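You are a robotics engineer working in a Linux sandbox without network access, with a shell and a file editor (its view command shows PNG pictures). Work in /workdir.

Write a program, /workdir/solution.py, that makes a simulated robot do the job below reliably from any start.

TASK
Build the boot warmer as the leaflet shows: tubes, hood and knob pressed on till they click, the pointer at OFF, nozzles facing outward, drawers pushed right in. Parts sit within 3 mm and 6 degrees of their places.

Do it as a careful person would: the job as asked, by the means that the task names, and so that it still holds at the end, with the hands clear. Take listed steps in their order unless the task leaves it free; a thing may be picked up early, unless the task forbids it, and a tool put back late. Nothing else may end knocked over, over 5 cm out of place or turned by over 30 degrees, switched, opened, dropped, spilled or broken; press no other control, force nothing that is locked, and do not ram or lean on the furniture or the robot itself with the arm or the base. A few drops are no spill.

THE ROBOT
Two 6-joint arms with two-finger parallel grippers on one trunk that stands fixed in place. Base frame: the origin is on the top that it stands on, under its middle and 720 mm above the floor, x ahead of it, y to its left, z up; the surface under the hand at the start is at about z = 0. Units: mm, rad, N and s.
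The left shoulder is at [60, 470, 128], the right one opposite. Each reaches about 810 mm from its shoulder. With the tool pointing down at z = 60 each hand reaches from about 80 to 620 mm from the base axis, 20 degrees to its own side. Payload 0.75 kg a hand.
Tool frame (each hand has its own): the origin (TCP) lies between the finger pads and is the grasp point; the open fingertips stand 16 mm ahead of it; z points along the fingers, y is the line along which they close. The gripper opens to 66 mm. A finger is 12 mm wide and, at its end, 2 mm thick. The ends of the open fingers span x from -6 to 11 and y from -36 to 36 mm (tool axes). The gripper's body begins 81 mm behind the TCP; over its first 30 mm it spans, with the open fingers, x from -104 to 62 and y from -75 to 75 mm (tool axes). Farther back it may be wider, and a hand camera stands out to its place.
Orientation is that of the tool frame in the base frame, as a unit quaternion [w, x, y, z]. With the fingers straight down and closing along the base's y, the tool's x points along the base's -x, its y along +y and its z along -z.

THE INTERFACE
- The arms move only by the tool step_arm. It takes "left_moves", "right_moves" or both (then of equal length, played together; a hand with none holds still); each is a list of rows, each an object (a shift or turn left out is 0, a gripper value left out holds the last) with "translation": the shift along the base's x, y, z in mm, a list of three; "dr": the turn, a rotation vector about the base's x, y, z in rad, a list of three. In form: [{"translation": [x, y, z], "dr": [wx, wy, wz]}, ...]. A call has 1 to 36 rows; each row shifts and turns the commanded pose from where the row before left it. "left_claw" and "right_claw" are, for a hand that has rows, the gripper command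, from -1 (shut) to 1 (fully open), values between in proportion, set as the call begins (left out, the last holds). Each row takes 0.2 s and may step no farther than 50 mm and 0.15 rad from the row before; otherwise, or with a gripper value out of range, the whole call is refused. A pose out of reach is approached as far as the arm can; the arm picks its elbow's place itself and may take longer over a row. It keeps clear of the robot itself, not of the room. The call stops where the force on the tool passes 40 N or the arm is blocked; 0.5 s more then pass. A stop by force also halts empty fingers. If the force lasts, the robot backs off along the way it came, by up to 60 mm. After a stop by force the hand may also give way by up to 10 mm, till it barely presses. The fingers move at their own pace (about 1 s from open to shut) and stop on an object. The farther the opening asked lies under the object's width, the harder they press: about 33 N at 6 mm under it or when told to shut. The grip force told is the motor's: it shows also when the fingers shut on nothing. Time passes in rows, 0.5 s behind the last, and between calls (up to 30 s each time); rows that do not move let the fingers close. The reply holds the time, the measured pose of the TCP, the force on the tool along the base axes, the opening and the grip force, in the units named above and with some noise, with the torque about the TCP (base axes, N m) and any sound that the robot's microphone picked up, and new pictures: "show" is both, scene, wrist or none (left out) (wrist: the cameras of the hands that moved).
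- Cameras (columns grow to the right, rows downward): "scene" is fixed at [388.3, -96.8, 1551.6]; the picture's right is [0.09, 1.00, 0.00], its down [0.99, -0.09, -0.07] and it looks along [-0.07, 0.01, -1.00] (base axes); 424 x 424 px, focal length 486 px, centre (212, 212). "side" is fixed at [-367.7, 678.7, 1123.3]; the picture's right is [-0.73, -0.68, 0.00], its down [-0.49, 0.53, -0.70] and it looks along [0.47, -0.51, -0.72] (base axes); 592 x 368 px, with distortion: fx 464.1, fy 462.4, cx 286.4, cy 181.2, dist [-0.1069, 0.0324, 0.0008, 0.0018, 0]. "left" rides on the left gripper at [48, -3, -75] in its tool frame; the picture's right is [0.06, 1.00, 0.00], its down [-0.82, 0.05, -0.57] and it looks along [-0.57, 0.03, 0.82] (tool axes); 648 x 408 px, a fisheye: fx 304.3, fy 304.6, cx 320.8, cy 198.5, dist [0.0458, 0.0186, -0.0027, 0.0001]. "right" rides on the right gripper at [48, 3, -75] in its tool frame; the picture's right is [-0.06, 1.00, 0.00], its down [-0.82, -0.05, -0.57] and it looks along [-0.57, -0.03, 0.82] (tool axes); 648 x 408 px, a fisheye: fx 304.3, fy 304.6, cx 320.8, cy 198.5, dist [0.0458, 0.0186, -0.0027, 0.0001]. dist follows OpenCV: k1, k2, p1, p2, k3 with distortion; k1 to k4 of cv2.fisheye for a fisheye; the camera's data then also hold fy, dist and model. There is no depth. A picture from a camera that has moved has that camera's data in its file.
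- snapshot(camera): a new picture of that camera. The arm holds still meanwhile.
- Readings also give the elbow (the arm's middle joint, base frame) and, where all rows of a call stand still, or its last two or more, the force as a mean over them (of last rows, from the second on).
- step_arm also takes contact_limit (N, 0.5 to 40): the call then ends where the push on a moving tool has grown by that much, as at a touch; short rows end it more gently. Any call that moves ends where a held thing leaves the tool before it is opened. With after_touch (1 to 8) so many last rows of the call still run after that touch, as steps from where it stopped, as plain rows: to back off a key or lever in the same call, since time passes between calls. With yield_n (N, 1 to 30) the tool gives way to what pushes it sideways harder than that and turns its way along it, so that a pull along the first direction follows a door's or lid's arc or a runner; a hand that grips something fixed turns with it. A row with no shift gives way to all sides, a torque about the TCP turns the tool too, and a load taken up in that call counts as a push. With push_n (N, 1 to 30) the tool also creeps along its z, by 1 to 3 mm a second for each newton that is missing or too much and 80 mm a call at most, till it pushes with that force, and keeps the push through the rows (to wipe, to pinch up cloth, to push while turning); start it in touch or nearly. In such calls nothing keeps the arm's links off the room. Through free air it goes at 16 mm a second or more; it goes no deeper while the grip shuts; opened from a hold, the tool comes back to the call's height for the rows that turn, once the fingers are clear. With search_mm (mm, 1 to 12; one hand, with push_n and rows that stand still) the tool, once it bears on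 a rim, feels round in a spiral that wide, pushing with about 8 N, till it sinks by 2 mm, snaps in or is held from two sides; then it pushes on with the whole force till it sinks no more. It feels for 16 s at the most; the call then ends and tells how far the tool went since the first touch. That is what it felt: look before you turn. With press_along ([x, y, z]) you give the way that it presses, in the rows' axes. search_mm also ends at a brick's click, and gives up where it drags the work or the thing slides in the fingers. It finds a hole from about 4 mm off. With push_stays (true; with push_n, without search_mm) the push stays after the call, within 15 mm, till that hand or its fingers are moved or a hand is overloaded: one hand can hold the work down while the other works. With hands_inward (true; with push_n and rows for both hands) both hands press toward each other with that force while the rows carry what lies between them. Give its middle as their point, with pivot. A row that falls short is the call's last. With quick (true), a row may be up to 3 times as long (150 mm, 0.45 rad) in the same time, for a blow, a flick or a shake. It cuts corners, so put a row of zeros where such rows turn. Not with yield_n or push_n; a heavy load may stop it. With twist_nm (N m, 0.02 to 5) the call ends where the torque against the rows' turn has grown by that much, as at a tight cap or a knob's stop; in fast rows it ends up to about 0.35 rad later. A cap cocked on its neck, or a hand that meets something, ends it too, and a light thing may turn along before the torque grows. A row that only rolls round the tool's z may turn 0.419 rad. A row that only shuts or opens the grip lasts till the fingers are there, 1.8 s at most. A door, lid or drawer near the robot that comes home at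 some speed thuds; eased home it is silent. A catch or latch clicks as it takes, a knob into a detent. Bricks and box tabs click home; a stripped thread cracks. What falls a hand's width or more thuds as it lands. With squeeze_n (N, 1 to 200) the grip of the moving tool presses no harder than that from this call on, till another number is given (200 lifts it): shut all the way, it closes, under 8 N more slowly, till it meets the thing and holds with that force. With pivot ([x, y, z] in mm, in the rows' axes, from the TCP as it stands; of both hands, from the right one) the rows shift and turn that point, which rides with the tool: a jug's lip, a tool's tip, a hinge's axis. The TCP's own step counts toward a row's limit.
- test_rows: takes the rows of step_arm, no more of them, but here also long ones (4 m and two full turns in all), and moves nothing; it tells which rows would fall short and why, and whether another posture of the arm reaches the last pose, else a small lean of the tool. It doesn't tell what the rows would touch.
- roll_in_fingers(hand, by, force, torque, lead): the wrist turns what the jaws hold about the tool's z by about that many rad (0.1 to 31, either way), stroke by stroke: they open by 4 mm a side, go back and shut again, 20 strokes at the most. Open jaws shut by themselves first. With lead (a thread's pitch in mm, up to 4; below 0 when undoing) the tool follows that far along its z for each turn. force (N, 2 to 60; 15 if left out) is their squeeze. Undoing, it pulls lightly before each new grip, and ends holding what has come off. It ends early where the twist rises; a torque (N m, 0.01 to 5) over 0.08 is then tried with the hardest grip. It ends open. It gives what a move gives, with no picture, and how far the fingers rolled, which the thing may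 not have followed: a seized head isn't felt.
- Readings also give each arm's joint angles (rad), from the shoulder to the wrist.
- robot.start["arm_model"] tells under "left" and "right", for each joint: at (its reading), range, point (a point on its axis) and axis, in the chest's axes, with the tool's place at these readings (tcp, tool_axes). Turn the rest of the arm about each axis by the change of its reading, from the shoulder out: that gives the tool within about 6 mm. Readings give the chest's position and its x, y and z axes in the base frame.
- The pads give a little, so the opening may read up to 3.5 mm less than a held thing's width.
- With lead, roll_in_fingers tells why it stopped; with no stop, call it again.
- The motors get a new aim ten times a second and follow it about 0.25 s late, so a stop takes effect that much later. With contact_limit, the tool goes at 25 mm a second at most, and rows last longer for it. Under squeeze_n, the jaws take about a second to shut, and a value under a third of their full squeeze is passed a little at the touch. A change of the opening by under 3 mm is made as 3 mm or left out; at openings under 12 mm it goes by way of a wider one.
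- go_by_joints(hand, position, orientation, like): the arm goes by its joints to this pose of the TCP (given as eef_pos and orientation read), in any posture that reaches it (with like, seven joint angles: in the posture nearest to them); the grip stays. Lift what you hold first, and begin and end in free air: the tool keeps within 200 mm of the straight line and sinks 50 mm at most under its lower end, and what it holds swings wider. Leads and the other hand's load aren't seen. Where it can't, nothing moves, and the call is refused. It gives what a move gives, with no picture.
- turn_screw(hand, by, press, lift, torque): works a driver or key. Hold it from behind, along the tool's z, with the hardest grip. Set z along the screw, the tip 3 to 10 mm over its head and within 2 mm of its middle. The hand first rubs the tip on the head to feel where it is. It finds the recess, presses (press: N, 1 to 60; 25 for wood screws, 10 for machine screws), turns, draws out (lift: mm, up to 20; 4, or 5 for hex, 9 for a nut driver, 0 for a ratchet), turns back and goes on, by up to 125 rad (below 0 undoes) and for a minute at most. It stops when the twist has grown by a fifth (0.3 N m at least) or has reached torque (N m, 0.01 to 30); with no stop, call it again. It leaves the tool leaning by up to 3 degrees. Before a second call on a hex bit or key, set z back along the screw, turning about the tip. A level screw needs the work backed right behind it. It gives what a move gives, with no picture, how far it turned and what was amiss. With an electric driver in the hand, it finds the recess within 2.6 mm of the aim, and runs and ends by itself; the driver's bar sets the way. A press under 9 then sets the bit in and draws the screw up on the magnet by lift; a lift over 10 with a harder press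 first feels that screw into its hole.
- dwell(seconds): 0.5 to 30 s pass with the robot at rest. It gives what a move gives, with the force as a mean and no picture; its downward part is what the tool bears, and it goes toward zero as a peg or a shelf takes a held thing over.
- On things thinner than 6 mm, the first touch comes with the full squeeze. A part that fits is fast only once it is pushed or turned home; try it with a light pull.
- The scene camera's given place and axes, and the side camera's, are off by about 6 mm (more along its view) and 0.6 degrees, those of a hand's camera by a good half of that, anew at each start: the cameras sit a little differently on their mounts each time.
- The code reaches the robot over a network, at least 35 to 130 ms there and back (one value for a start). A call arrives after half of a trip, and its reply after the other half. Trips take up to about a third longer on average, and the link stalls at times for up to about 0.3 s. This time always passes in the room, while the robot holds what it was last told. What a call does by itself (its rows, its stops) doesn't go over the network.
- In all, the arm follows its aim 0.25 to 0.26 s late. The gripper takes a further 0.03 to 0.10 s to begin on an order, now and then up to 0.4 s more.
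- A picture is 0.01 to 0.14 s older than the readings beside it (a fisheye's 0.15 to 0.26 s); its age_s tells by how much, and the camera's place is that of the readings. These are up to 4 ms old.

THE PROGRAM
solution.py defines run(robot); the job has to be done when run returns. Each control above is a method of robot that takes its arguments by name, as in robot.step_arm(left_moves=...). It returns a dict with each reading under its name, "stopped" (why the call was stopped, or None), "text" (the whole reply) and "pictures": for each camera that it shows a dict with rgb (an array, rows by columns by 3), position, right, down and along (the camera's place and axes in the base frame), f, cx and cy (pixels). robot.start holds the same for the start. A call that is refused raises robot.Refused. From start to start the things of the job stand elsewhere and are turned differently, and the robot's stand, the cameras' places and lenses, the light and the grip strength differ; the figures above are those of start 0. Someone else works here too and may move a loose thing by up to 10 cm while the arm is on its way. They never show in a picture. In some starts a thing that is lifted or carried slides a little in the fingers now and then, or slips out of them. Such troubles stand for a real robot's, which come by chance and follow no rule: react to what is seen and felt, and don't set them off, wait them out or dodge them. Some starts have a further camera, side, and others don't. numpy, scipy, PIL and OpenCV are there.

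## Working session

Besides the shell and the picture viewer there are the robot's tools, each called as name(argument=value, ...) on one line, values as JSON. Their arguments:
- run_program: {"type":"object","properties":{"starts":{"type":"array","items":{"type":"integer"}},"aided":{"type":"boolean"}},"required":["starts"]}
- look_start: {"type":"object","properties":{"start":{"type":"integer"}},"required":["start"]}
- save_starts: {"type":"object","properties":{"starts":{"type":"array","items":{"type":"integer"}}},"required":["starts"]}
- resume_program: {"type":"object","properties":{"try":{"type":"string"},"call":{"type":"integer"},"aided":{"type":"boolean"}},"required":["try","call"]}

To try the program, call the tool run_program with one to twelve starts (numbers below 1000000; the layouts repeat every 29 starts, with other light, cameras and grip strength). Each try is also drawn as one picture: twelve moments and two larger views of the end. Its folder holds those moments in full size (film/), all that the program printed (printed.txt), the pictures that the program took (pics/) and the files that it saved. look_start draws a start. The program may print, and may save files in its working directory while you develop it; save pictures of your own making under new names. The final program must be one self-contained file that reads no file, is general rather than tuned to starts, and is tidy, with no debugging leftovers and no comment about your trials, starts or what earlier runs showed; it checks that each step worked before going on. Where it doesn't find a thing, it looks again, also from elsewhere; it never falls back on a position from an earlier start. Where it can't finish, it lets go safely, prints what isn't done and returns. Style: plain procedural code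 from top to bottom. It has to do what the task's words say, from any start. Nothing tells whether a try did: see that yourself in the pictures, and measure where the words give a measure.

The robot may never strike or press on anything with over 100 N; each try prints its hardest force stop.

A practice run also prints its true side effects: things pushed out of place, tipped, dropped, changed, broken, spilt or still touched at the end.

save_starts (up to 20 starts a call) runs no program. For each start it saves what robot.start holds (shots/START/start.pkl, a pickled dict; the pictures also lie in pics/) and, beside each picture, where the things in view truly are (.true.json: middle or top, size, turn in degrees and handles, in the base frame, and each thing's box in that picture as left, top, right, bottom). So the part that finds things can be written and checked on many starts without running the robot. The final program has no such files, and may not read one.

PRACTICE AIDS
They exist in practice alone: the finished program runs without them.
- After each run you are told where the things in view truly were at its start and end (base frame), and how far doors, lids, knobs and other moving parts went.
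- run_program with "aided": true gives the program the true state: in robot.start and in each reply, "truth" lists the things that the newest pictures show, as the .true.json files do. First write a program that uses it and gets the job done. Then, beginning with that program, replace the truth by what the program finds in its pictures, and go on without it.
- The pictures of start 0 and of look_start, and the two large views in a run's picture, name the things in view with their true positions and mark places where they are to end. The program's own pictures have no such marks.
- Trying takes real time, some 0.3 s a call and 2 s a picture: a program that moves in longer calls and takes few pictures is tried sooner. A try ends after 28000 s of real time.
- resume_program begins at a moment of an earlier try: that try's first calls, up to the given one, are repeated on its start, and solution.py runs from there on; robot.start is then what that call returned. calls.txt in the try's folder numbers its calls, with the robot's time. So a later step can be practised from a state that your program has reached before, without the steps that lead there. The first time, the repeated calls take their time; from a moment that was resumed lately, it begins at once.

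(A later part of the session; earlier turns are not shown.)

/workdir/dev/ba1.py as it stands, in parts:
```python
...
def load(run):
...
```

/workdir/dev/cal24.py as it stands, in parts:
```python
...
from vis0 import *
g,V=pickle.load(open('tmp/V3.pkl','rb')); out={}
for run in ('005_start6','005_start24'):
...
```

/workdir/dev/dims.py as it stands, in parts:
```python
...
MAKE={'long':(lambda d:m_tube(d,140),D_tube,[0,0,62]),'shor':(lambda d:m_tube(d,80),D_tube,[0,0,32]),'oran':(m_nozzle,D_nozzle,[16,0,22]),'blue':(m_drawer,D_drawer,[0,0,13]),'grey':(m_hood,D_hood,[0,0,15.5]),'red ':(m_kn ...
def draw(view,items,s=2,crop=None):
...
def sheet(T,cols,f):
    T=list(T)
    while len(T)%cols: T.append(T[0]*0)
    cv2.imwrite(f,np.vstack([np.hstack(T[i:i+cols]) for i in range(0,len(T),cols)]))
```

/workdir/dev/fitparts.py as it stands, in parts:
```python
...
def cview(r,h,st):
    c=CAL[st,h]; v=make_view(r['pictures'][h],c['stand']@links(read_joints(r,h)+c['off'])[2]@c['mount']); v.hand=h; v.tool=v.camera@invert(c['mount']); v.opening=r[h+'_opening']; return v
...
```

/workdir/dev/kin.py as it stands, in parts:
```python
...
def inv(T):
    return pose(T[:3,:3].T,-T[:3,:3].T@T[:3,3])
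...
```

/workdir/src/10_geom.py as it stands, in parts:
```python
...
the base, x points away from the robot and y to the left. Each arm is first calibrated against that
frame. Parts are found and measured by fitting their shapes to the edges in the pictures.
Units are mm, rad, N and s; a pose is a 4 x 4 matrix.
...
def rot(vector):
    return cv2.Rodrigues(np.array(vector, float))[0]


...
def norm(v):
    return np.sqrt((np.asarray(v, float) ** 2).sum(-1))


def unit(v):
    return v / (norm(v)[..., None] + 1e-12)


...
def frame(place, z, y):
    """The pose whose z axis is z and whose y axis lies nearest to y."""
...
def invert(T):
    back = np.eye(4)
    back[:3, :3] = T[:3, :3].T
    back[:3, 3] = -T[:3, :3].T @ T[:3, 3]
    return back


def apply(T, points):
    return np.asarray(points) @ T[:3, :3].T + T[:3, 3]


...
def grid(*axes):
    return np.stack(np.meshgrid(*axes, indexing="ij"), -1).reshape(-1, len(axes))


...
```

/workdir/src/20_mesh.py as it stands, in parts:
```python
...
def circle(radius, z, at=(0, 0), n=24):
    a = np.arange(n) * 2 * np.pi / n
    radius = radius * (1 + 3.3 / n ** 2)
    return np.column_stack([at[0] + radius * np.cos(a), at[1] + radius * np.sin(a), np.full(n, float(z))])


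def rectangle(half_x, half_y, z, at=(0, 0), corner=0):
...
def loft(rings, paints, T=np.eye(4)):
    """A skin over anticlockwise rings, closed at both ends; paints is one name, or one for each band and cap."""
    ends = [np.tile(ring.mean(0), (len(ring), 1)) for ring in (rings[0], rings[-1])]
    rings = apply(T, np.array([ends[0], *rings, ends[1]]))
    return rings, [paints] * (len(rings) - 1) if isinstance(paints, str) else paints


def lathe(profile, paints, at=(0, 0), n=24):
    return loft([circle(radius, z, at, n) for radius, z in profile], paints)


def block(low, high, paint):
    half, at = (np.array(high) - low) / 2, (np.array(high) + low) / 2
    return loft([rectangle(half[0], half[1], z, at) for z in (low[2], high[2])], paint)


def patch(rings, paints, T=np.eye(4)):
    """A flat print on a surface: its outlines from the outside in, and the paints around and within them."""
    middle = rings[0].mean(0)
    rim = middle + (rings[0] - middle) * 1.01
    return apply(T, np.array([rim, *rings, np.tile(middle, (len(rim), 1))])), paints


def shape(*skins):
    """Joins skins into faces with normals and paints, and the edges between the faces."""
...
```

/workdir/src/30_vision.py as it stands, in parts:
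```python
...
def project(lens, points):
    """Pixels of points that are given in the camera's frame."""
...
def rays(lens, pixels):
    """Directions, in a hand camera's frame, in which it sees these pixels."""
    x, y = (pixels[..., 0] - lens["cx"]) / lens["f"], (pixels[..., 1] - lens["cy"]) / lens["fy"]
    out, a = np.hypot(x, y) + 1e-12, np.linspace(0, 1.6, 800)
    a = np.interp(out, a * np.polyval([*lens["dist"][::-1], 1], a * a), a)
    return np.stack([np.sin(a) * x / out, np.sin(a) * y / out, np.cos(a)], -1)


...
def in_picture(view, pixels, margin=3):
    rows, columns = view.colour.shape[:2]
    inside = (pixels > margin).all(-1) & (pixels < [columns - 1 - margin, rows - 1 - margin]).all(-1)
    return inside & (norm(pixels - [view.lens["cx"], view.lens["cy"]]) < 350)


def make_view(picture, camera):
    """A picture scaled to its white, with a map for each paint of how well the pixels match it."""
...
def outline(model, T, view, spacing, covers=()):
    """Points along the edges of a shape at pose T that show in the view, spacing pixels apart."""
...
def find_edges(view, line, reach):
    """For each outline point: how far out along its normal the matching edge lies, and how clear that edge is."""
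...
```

View /workdir/tmp/a.png

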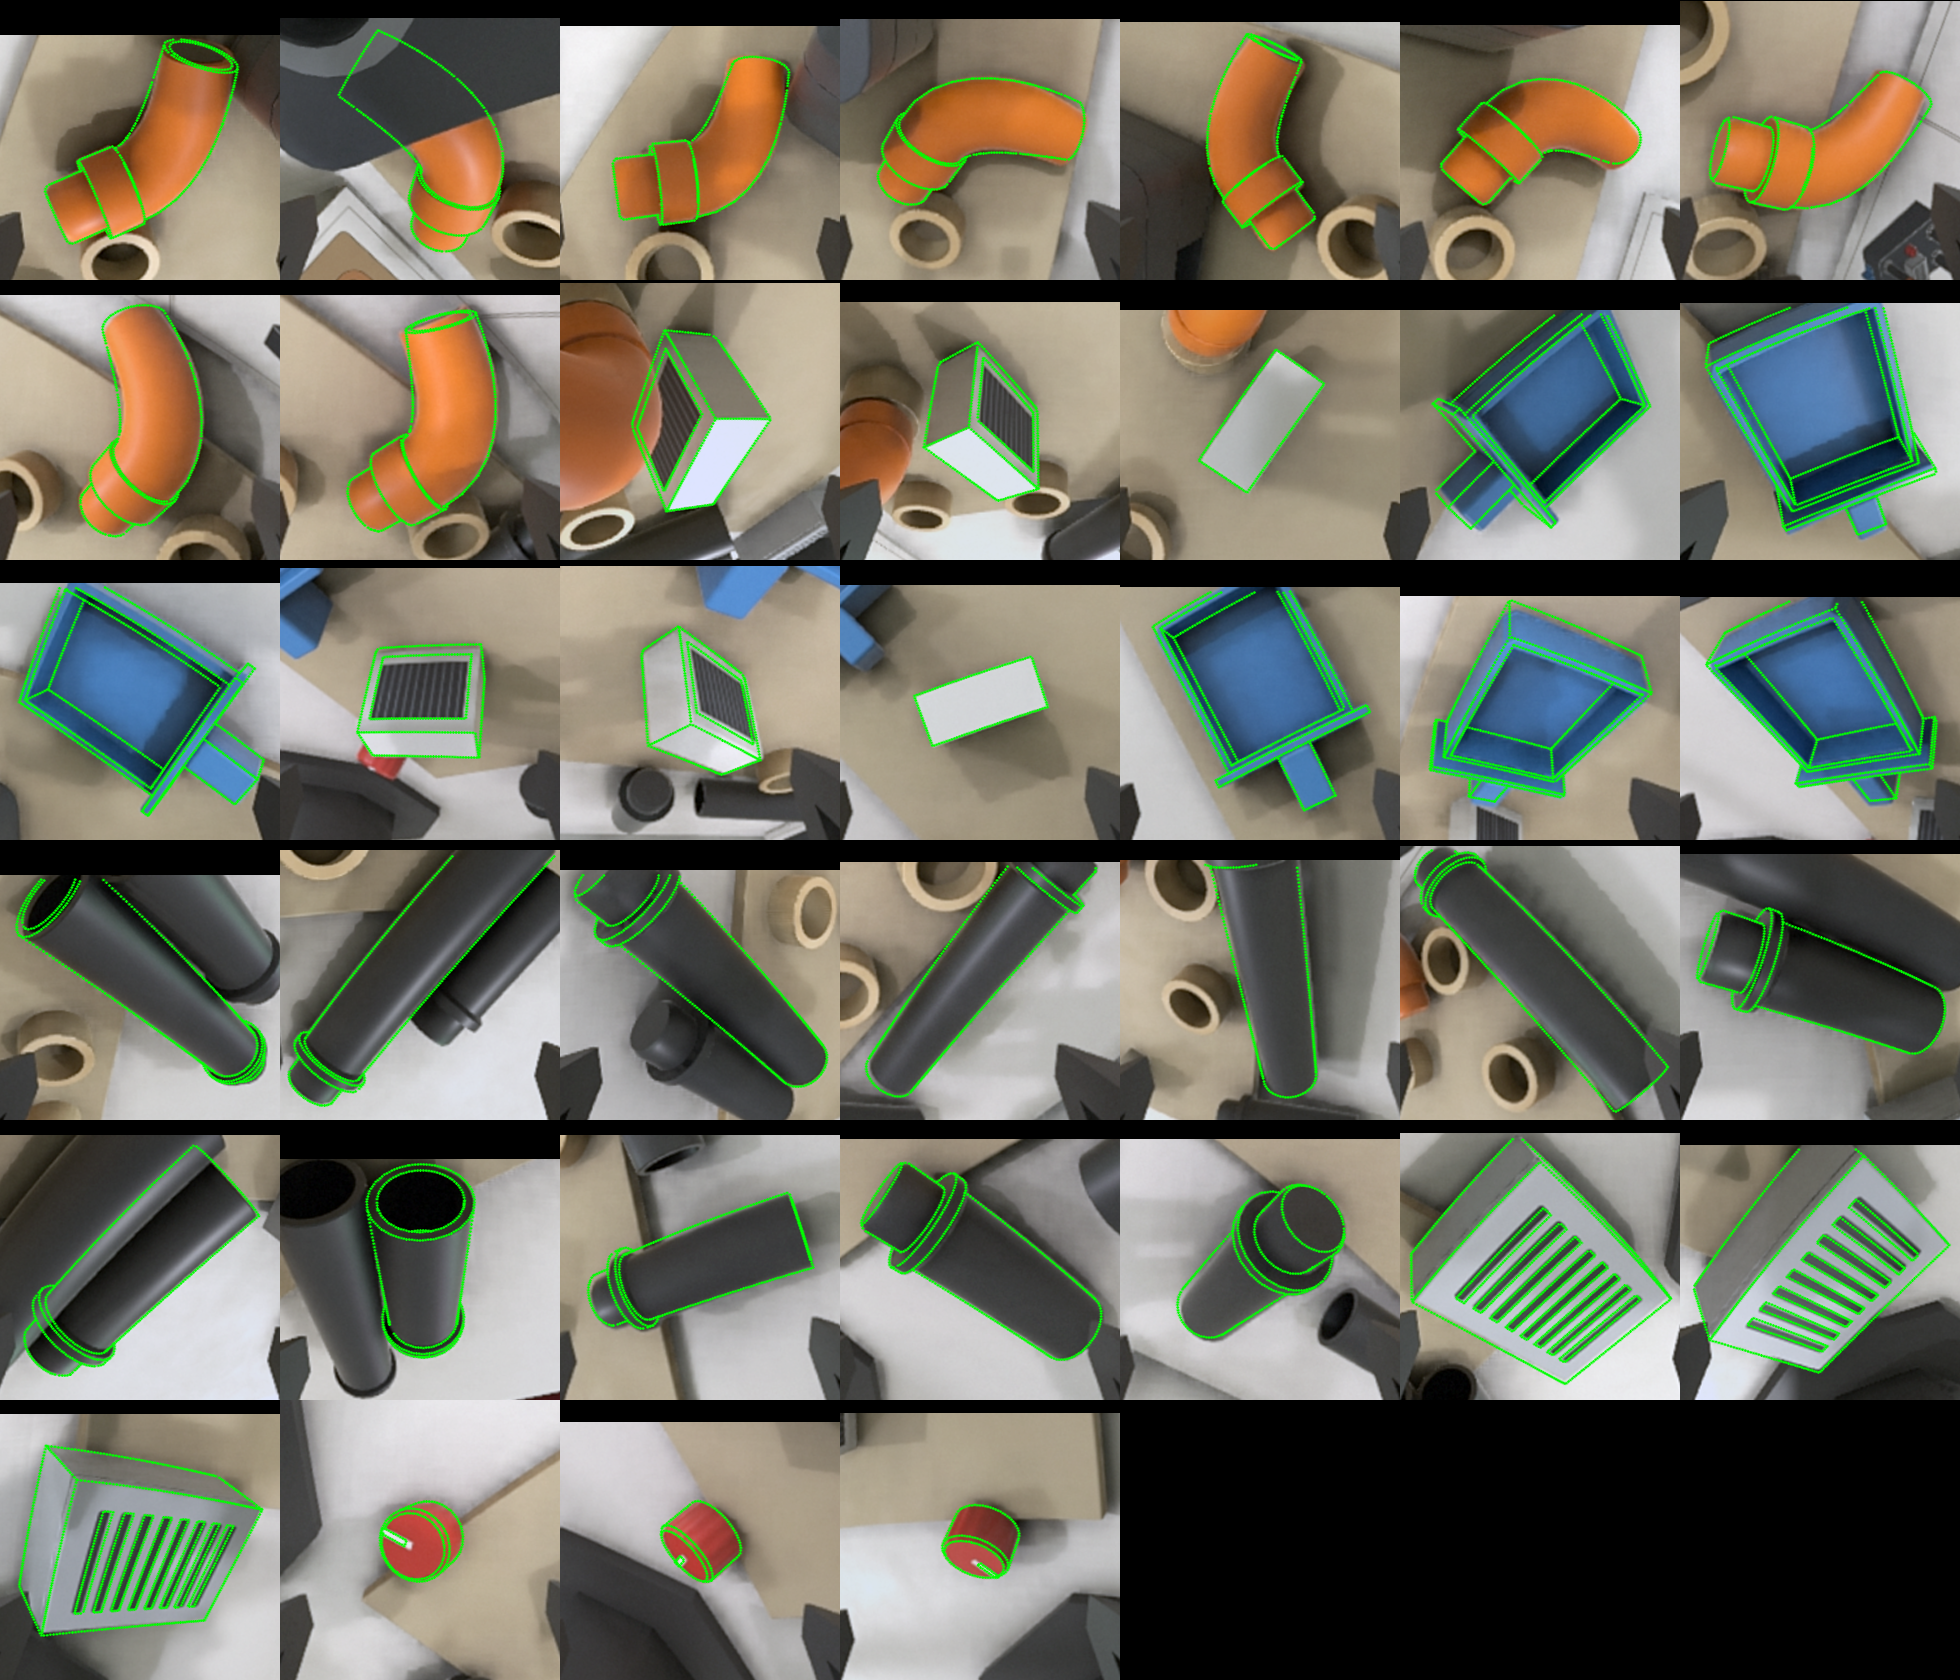

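```bash
cd /workdir; cat > dev/fitdims.py <<'E'
import sys,copy
exec(open('/workdir/dev/fitparts.py').read().split("if __name__")[0])
def refine(mk,d,insts,free=None,rounds=(4,3,2.5,2,2,1.5),sd=2.0,jit=(.002,.7),fixed=False):
    """insts: list of [extra, T, views]; per-view jitter of the camera"""
    d=dict(d); d0=dict(d); keys=free or list(d); nk=len(keys); J={id(v):np.zeros(6) for _,_,vs in insts for v in vs}; C0={id(v):v.camera for _,_,vs in insts for v in vs}
    for reach in rounds:
        nv=sum(len(vs) for _,_,vs in insts); n=nk+6*len(insts)+6*nv; A=[];b=[];W=[]; col=nk+6*len(insts); cols={}
        for i,(e,T,vs) in enumerate(insts):
            m=mk(d,e); ms=[mk({**d,k:d[k]+.05},e) for k in keys]
            for v in vs:
                l=outline(m,T,v,2); o,c=find_edges(v,l,reach); E=l.pixels+o[:,None]*l.normal
                pl=unit(np.cross(rays(v.lens,E),rays(v.lens,E+l.tangent)))@v.camera[:3,:3].T; P=apply(T,l.points); Q=P-v.camera[:3,3]; pl*=304/norm(Q)[:,None]
                a=np.zeros((len(P),n))
                for k,mm in enumerate(ms):
                    p2=mm.ends[l.edges,0]+l.share[:,None]*(mm.ends[l.edges,1]-mm.ends[l.edges,0]); a[:,k]=((apply(T,p2)-P)*pl).sum(1)/.05
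                a[:,nk+6*i:nk+6*i+6]=np.hstack([np.cross(P-T[:3,3],pl),pl]); a[:,col:col+6]=-np.hstack([np.cross(Q,pl),pl]); cols[id(v)]=col; col+=6
                A.append(a); b.append((Q*pl).sum(1)); W.append(c*np.where(l.inner==l.outer,.5,1))
        A=np.vstack(A);b=np.concatenate(b);W=np.concatenate(W)
        sg=np.r_[[sd]*nk,([1e-6]*6 if fixed else [.1]*3+[5]*3)*len(insts),([jit[0]]*3+[jit[1]]*3)*nv]; x0=np.r_[[d[k]-d0[k] for k in keys],np.zeros(6*len(insts)),np.concatenate([J[id(v)] for _,_,vs in insts for v in vs])]; x=np.zeros(n)
        for s in (.7*reach,.4*reach,.3*reach,.3*reach):
            r=A@x+b; w=W/(1+(r/s)**2)**2*2; H=(A.T*w)@A+np.diag(1/sg**2); x=-np.linalg.solve(H,(A.T*w)@b+x0/sg**2)
        for k,key in enumerate(keys): d[key]+=x[k]
        for i,inst in enumerate(insts):
            T=inst[1].copy(); T[:3,:3]=rot(x[nk+6*i:nk+6*i+3])@T[:3,:3]; T[:3,3]+=x[nk+6*i+3:nk+6*i+6]; inst[1]=T
            for v in inst[2]:
                J[id(v)]+=x[cols[id(v)]:cols[id(v)]+6]; C=C0[id(v)].copy(); C[:3,:3]=rot(J[id(v)][:3])@C[:3,:3]; C[:3,3]+=J[id(v)][3:]; v.camera=C
    sdv=np.sqrt(np.diag(np.linalg.inv(H)))
    print('med %.2f'%np.median(abs(r[W>.4])),', '.join(f'{k}={d[k]:.2f}'+('?' if sdv[i]>.5 else '') for i,k in enumerate(keys)))
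    return d
if __name__=='__main__':
  L=pickle.load(open('runs/006_start24/log.pkl','rb')); PF=pickle.load(open('tmp/pf.pkl','rb'))
  AV=[cview(r,h,'24') for tg,r in L if isinstance(tg,dict) for h in tg]; tiles=[]
  def views(cs): return [copy.copy([v for v in AV if np.allclose(v.camera,c)][0]) for h,c in cs]
  for ks in (['long','shor'],['oran'],['blue'],['grey'],['red '],['whit']):
    insts=[[k,T,views(cs)] for k,T,cs in PF if k in ks]
    d=refine(lambda d,k:MAKE[k][0](d),MAKE[ks[0]][1],insts)
    tiles+=[draw(v,[(MAKE[k][0](d),T)],2.2,400) for k,T,vs in insts for v in vs if ks[0] in('blue','whit')][:6]
  sheet(tiles,4,'tmp/a.png')
E
time python3 dev/fitdims.py
```

```text
med 0.19 rs=13.08, ch=1.61, chz=2.51, rf=18.60, hf=5.05, rb=15.44, ri=13.02, dl=-0.17
med 0.23 rs=12.64, ch=1.87, z0=-15.84, chz=2.86, rc=16.36, hc=13.41, b1=21.65, b2=25.36?, ex=45.36, ez=48.05, ea=79.62, r0=15.77, a1=14.51, a2=14.84, a3=11.54, c1=13.85, c2=14.41?, c3=11.95, in=84.72?
med 0.17 x0=-48.06?, xp=21.37?, w=28.70, zb=0.74?, h=17.77?, t=3.17, zf=4.33?, pw=32.58, pz0=0.08?, pz1=25.23?, pt=3.70, hw=6.66, hz0=1.45?, hz1=24.89?, x1=48.70?
med 0.07 a=28.58, b=38.87, h=31.10, sl=19.81, sw=1.97, p=7.87
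med 0.18 r=14.73, h=17.93, c=2.01, pl=6.84, pw=1.46, pc=7.28
med 0.09 a=22.93, b=10.00, ta=0.11, tb=0.39, th=2.80?, h=41.87, wa=18.48, wh=14.28, wz=21.74
real	0m6.114s
user	0m7.778s
sys	0m0.834s
```

View /workdir/tmp/a.png

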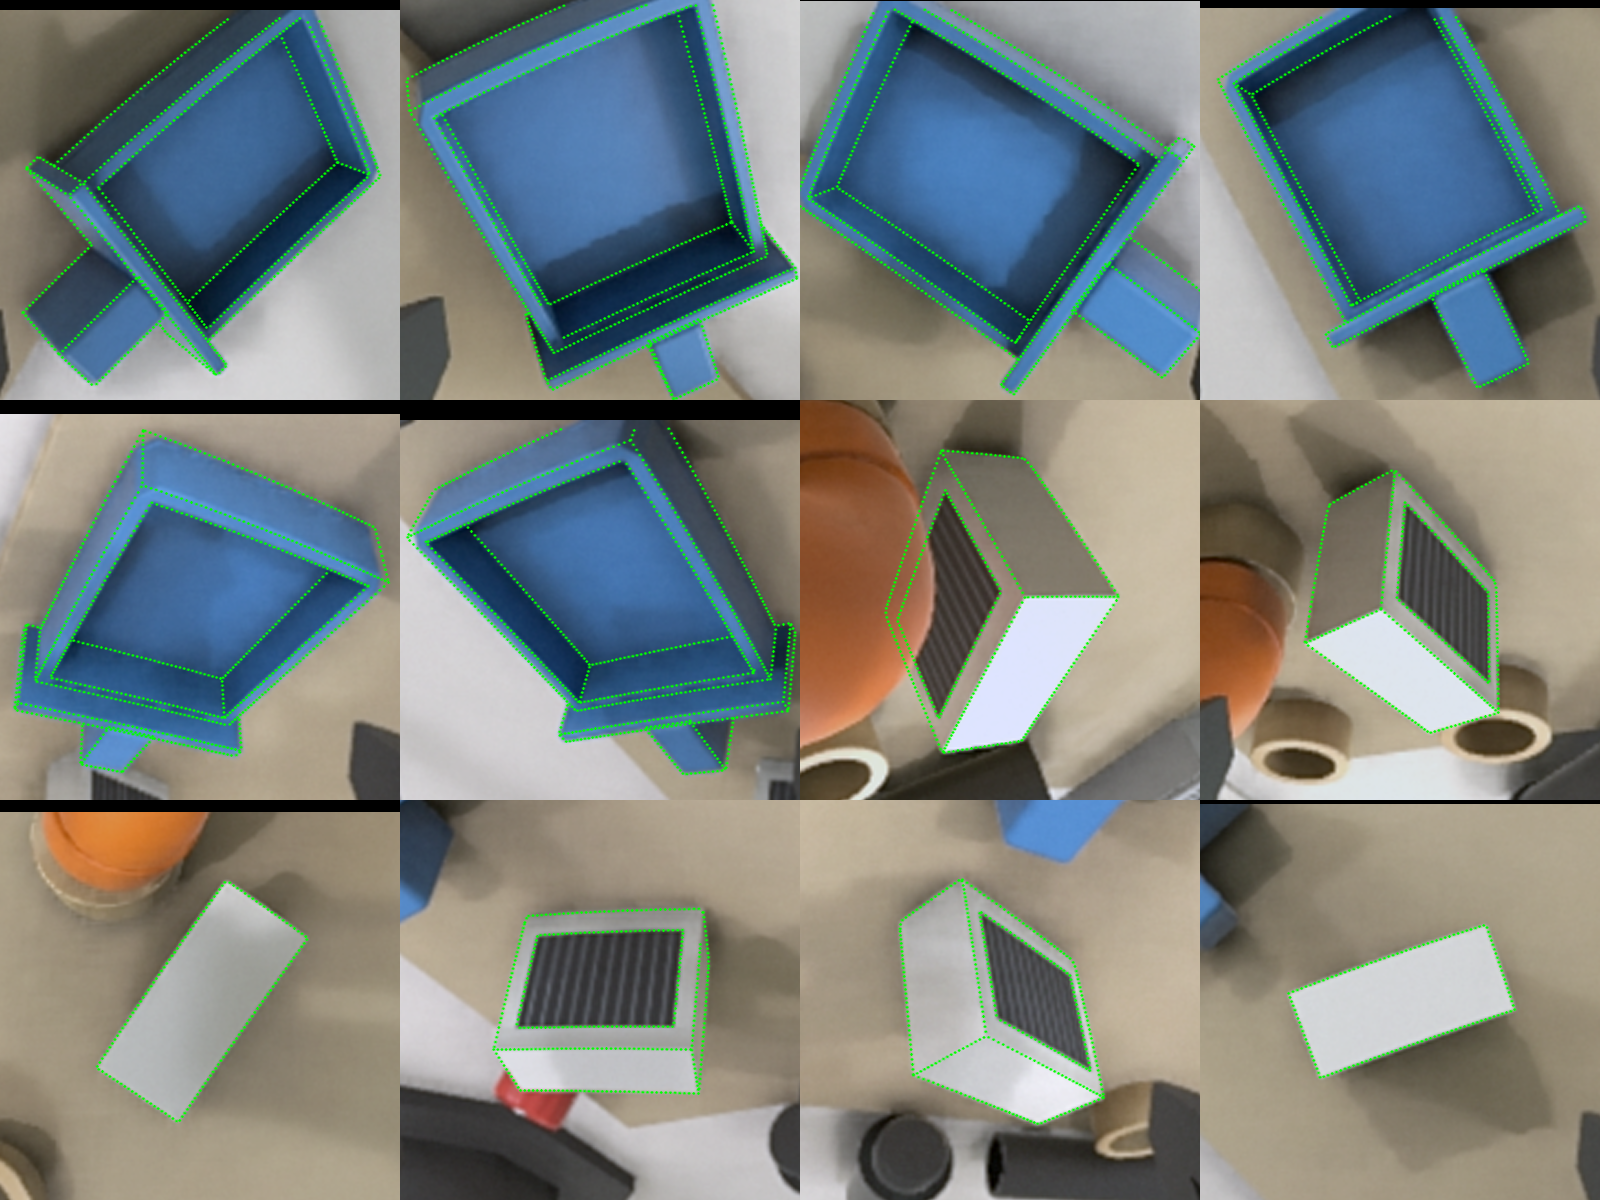

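```bash
cd /workdir; cat > dev/fitfix.py <<'E'
exec(open('/workdir/dev/fitdims.py').read().split("if __name__")[0])
def m_fix(d,e=None):
    S=[loft([rectangle(80,130,z,corner=15) for z in(9,78.6)],'dark'),block([-145,-420,0],[145,420,9],'wood')]
    S+=[patch([circle(19.5,79,(i*43,j*95)),circle(14,79,(i*43,j*95))],['dark','ring','black']) for i in(-1,1) for j in(-1,1)]
    for s in(-1,1):
        S+=[lathe([(d['nro'],9),(d['nro'],d['nh']),(d['nri'],d['nh']),(d['nri'],9.5)],'wood',(d['nx'],s*d[k])) for k in('ny1','ny2')]
        S+=[lathe([(d['tro'],9),(d['tro'],d['th']),(d['tri'],d['th']),(d['tri'],9.5)],'wood',(d[k],s*d['ty'])) for k in('tx1','tx2')]
    return shape(*S)
D=dict(nro=17,nri=13,nh=27,nx=78,ny1=215,ny2=295,tro=18.5,tri=14,th=27,tx1=105,tx2=30,ty=385)
L=pickle.load(open('runs/006_start24/log.pkl','rb'))
AV=[cview(r,h,'24') for tg,r in L if isinstance(tg,dict) for h in tg]
d=refine(m_fix,D,[[0,np.eye(4),AV]],fixed=True,rounds=(5,4,3,2,1.5))
g,V=pickle.load(open('tmp/V3.pkl','rb'))
W=[make_view(v['r']['pictures'][v['h']],v['T']) for v in V]
def mos(views,O,U,Vv,nu,nv,s,pw=.6):
    u,v=np.meshgrid(np.arange(-nu,nu,1/s),np.arange(-nv,nv,1/s)); P=O+u[...,None]*U+v[...,None]*Vv; out=[]
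    for w in views:
        px=project(w.lens,apply(invert(w.camera),P)).astype(np.float32); out.append(cv2.remap(w.colour,px,None,cv2.INTER_CUBIC).mean(2))
    return out
def free(w,P):
    u=project(w.lens,apply(invert(w.camera),P)); return in_picture(w,u).all() and ((u[:,1]<120)|(abs(u[:,0]-324)<85+(u[:,1]-120)*.3)).all()
def show(o,s,nu,nv,hi):
    im=cv2.cvtColor(np.clip(o/hi*255,0,255).astype(np.uint8),cv2.COLOR_GRAY2BGR)
    for k in range(-100,101,10):
        c=(0,0,255) if k==0 else (0,200,0)
        for j in range(-100,101,10): cv2.drawMarker(im,(int((k+nu)*s),int((j+nv)*s)),(0,0,255) if k*j==0 else (0,200,0),cv2.MARKER_CROSS,5)
    return im
ws=[w for w in W+AV if free(w,grid([-15,60],[-27,27],[82])) and norm(w.camera[:3,3]-[23,0,80])<230]; print(len(ws))
T=[]
for z in (81,83,85):
    o=np.median([a/np.median(a) for a in mos(ws,np.array([23,0,z]),-Y,-X,35,45,6)],0); T.append(show(o,6,35,45,1.6))
top=np.hstack(T)
T=[]
for s in(-1,1):
    ws=[w for w in W+AV if free(w,grid([-35,35],[s*130],[9,40])) and unit(w.camera[:3,3]-[0,s*130,20])[1]*s>.3]; print(len(ws))
    if ws: o=np.median([a/np.median(a) for a in mos(ws,np.array([0,s*130,30]),X,-Z,52.5,30,6)],0); T.append(show(o,6,52.5,30,1.8))
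while len(T)<2: T.append(T[0]*0)
cv2.imwrite('tmp/a.png',np.vstack([top,np.hstack(T)]))
T=[]
for w in sorted(W+AV,key=lambda w:norm(w.camera[:3,3]-[-46,0,85])):
    if free(w,grid([-50,-42],[-5,5],[79,90])) and len(T)<12:
        dd=unit(np.array([-46,0,85])-w.camera[:3,3]); F=frame([0,0,0],dd,-Z); im=show(mos([w],np.array([-46,0,85]),F[:3,0],F[:3,1],12,12,10)[0],10,12,12,.7)
        cv2.putText(im,'%.0f %.0f'%(np.degrees(np.arctan2(-dd[1],-dd[0])),np.degrees(np.arcsin(-dd[2]))),(3,15),0,.5,(0,255,255)); T.append(im)
sheet(T,6,'tmp/b.png')
E
time python3 dev/fitfix.py
```

```text
Traceback (most recent call last):
  File "/workdir/dev/fitfix.py", line 1, in <module>
    exec(open('/workdir/dev/fitdims.py').read().split("if __name__")[0])
    ~~~~^^^^^^^^^^^^^^^^^^^^^^^^^^^^^^^^^^^^^^^^^^^^^^^^^^^^^^^^^^^^^^^^
  File "<string>", line 2
    exec(open('/workdir/dev/fitparts.py').read().split("
                                                       ^
SyntaxError: unterminated string literal (detected at line 2)

real	0m0.057s
user	0m0.044s
sys	0m0.012s
```

View /workdir/tmp/a.png

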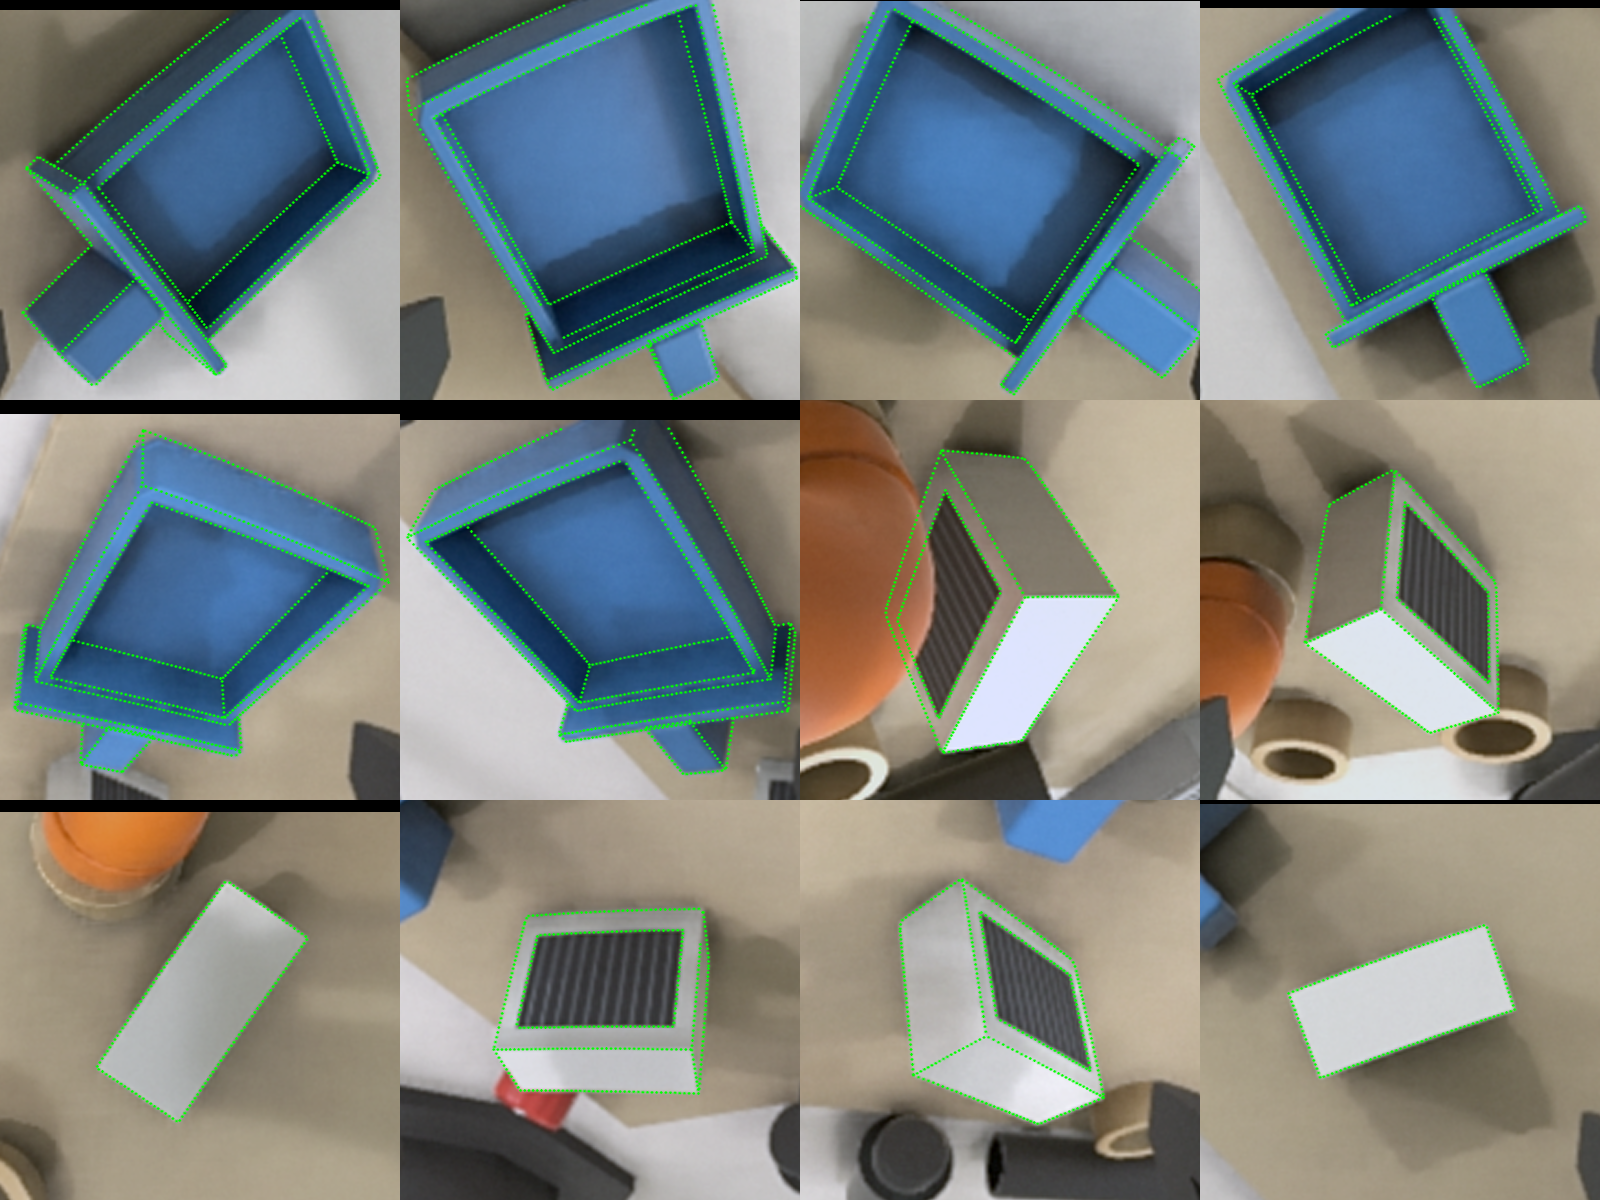

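View /workdir/tmp/b.png

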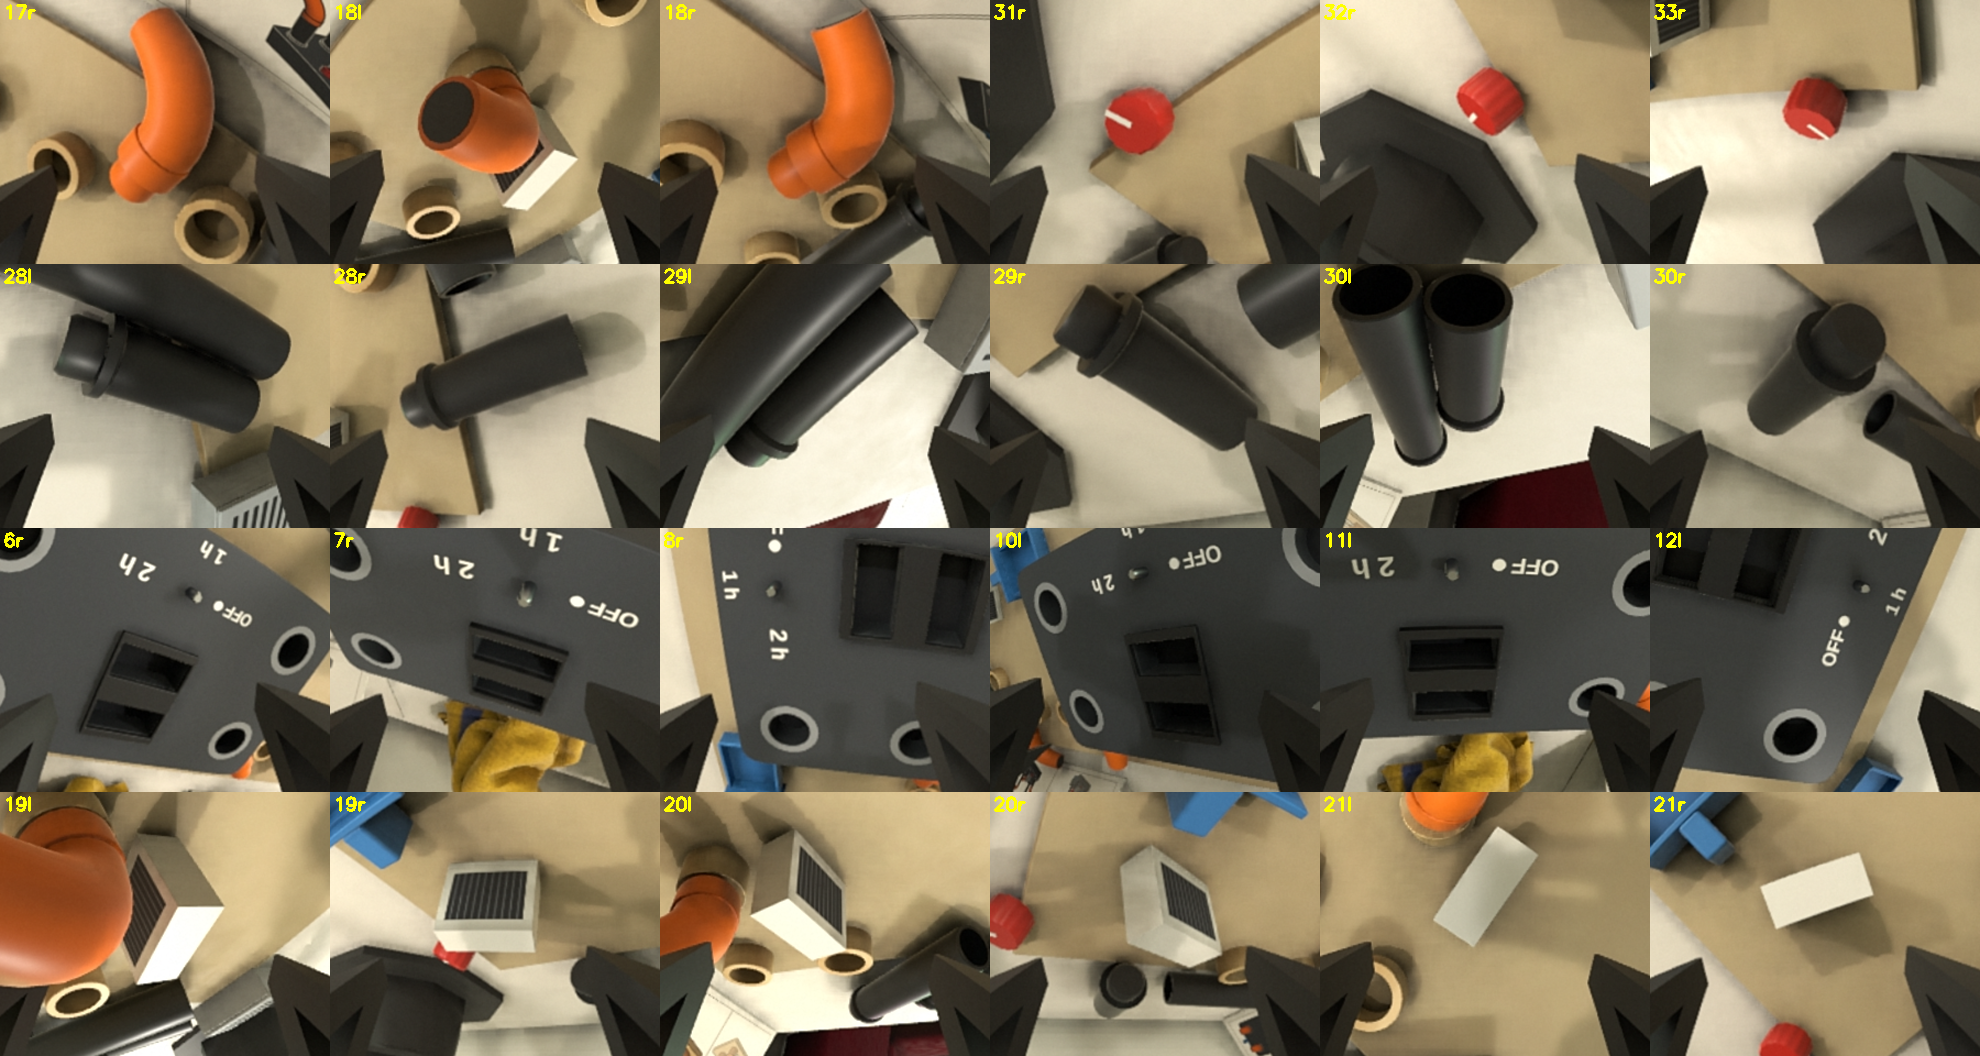

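```bash
cd /workdir; sed -i 's/split("if __name__")/split("\\nif __"+"name__")/' dev/fitdims.py dev/fitfix.py; time python3 dev/fitfix.py && python3 -c "
import cv2,numpy as np
a=cv2.imread('tmp/a.png');b=cv2.imread('tmp/b.png');b=cv2.resize(b,(a.shape[1],b.shape[0]*a.shape[1]//b.shape[1]));cv2.imwrite('tmp/c.png',np.vstack([a,b]))"
```

```text
med 0.19 nro=18.09, nri=13.15, nh=26.79, nx=78.26, ny1=215.39, ny2=295.57, tro=18.82, tri=13.92, th=26.98, tx1=105.39, tx2=30.22, ty=385.77
20
2
3
real	0m15.834s
user	0m21.423s
sys	0m3.359s
```

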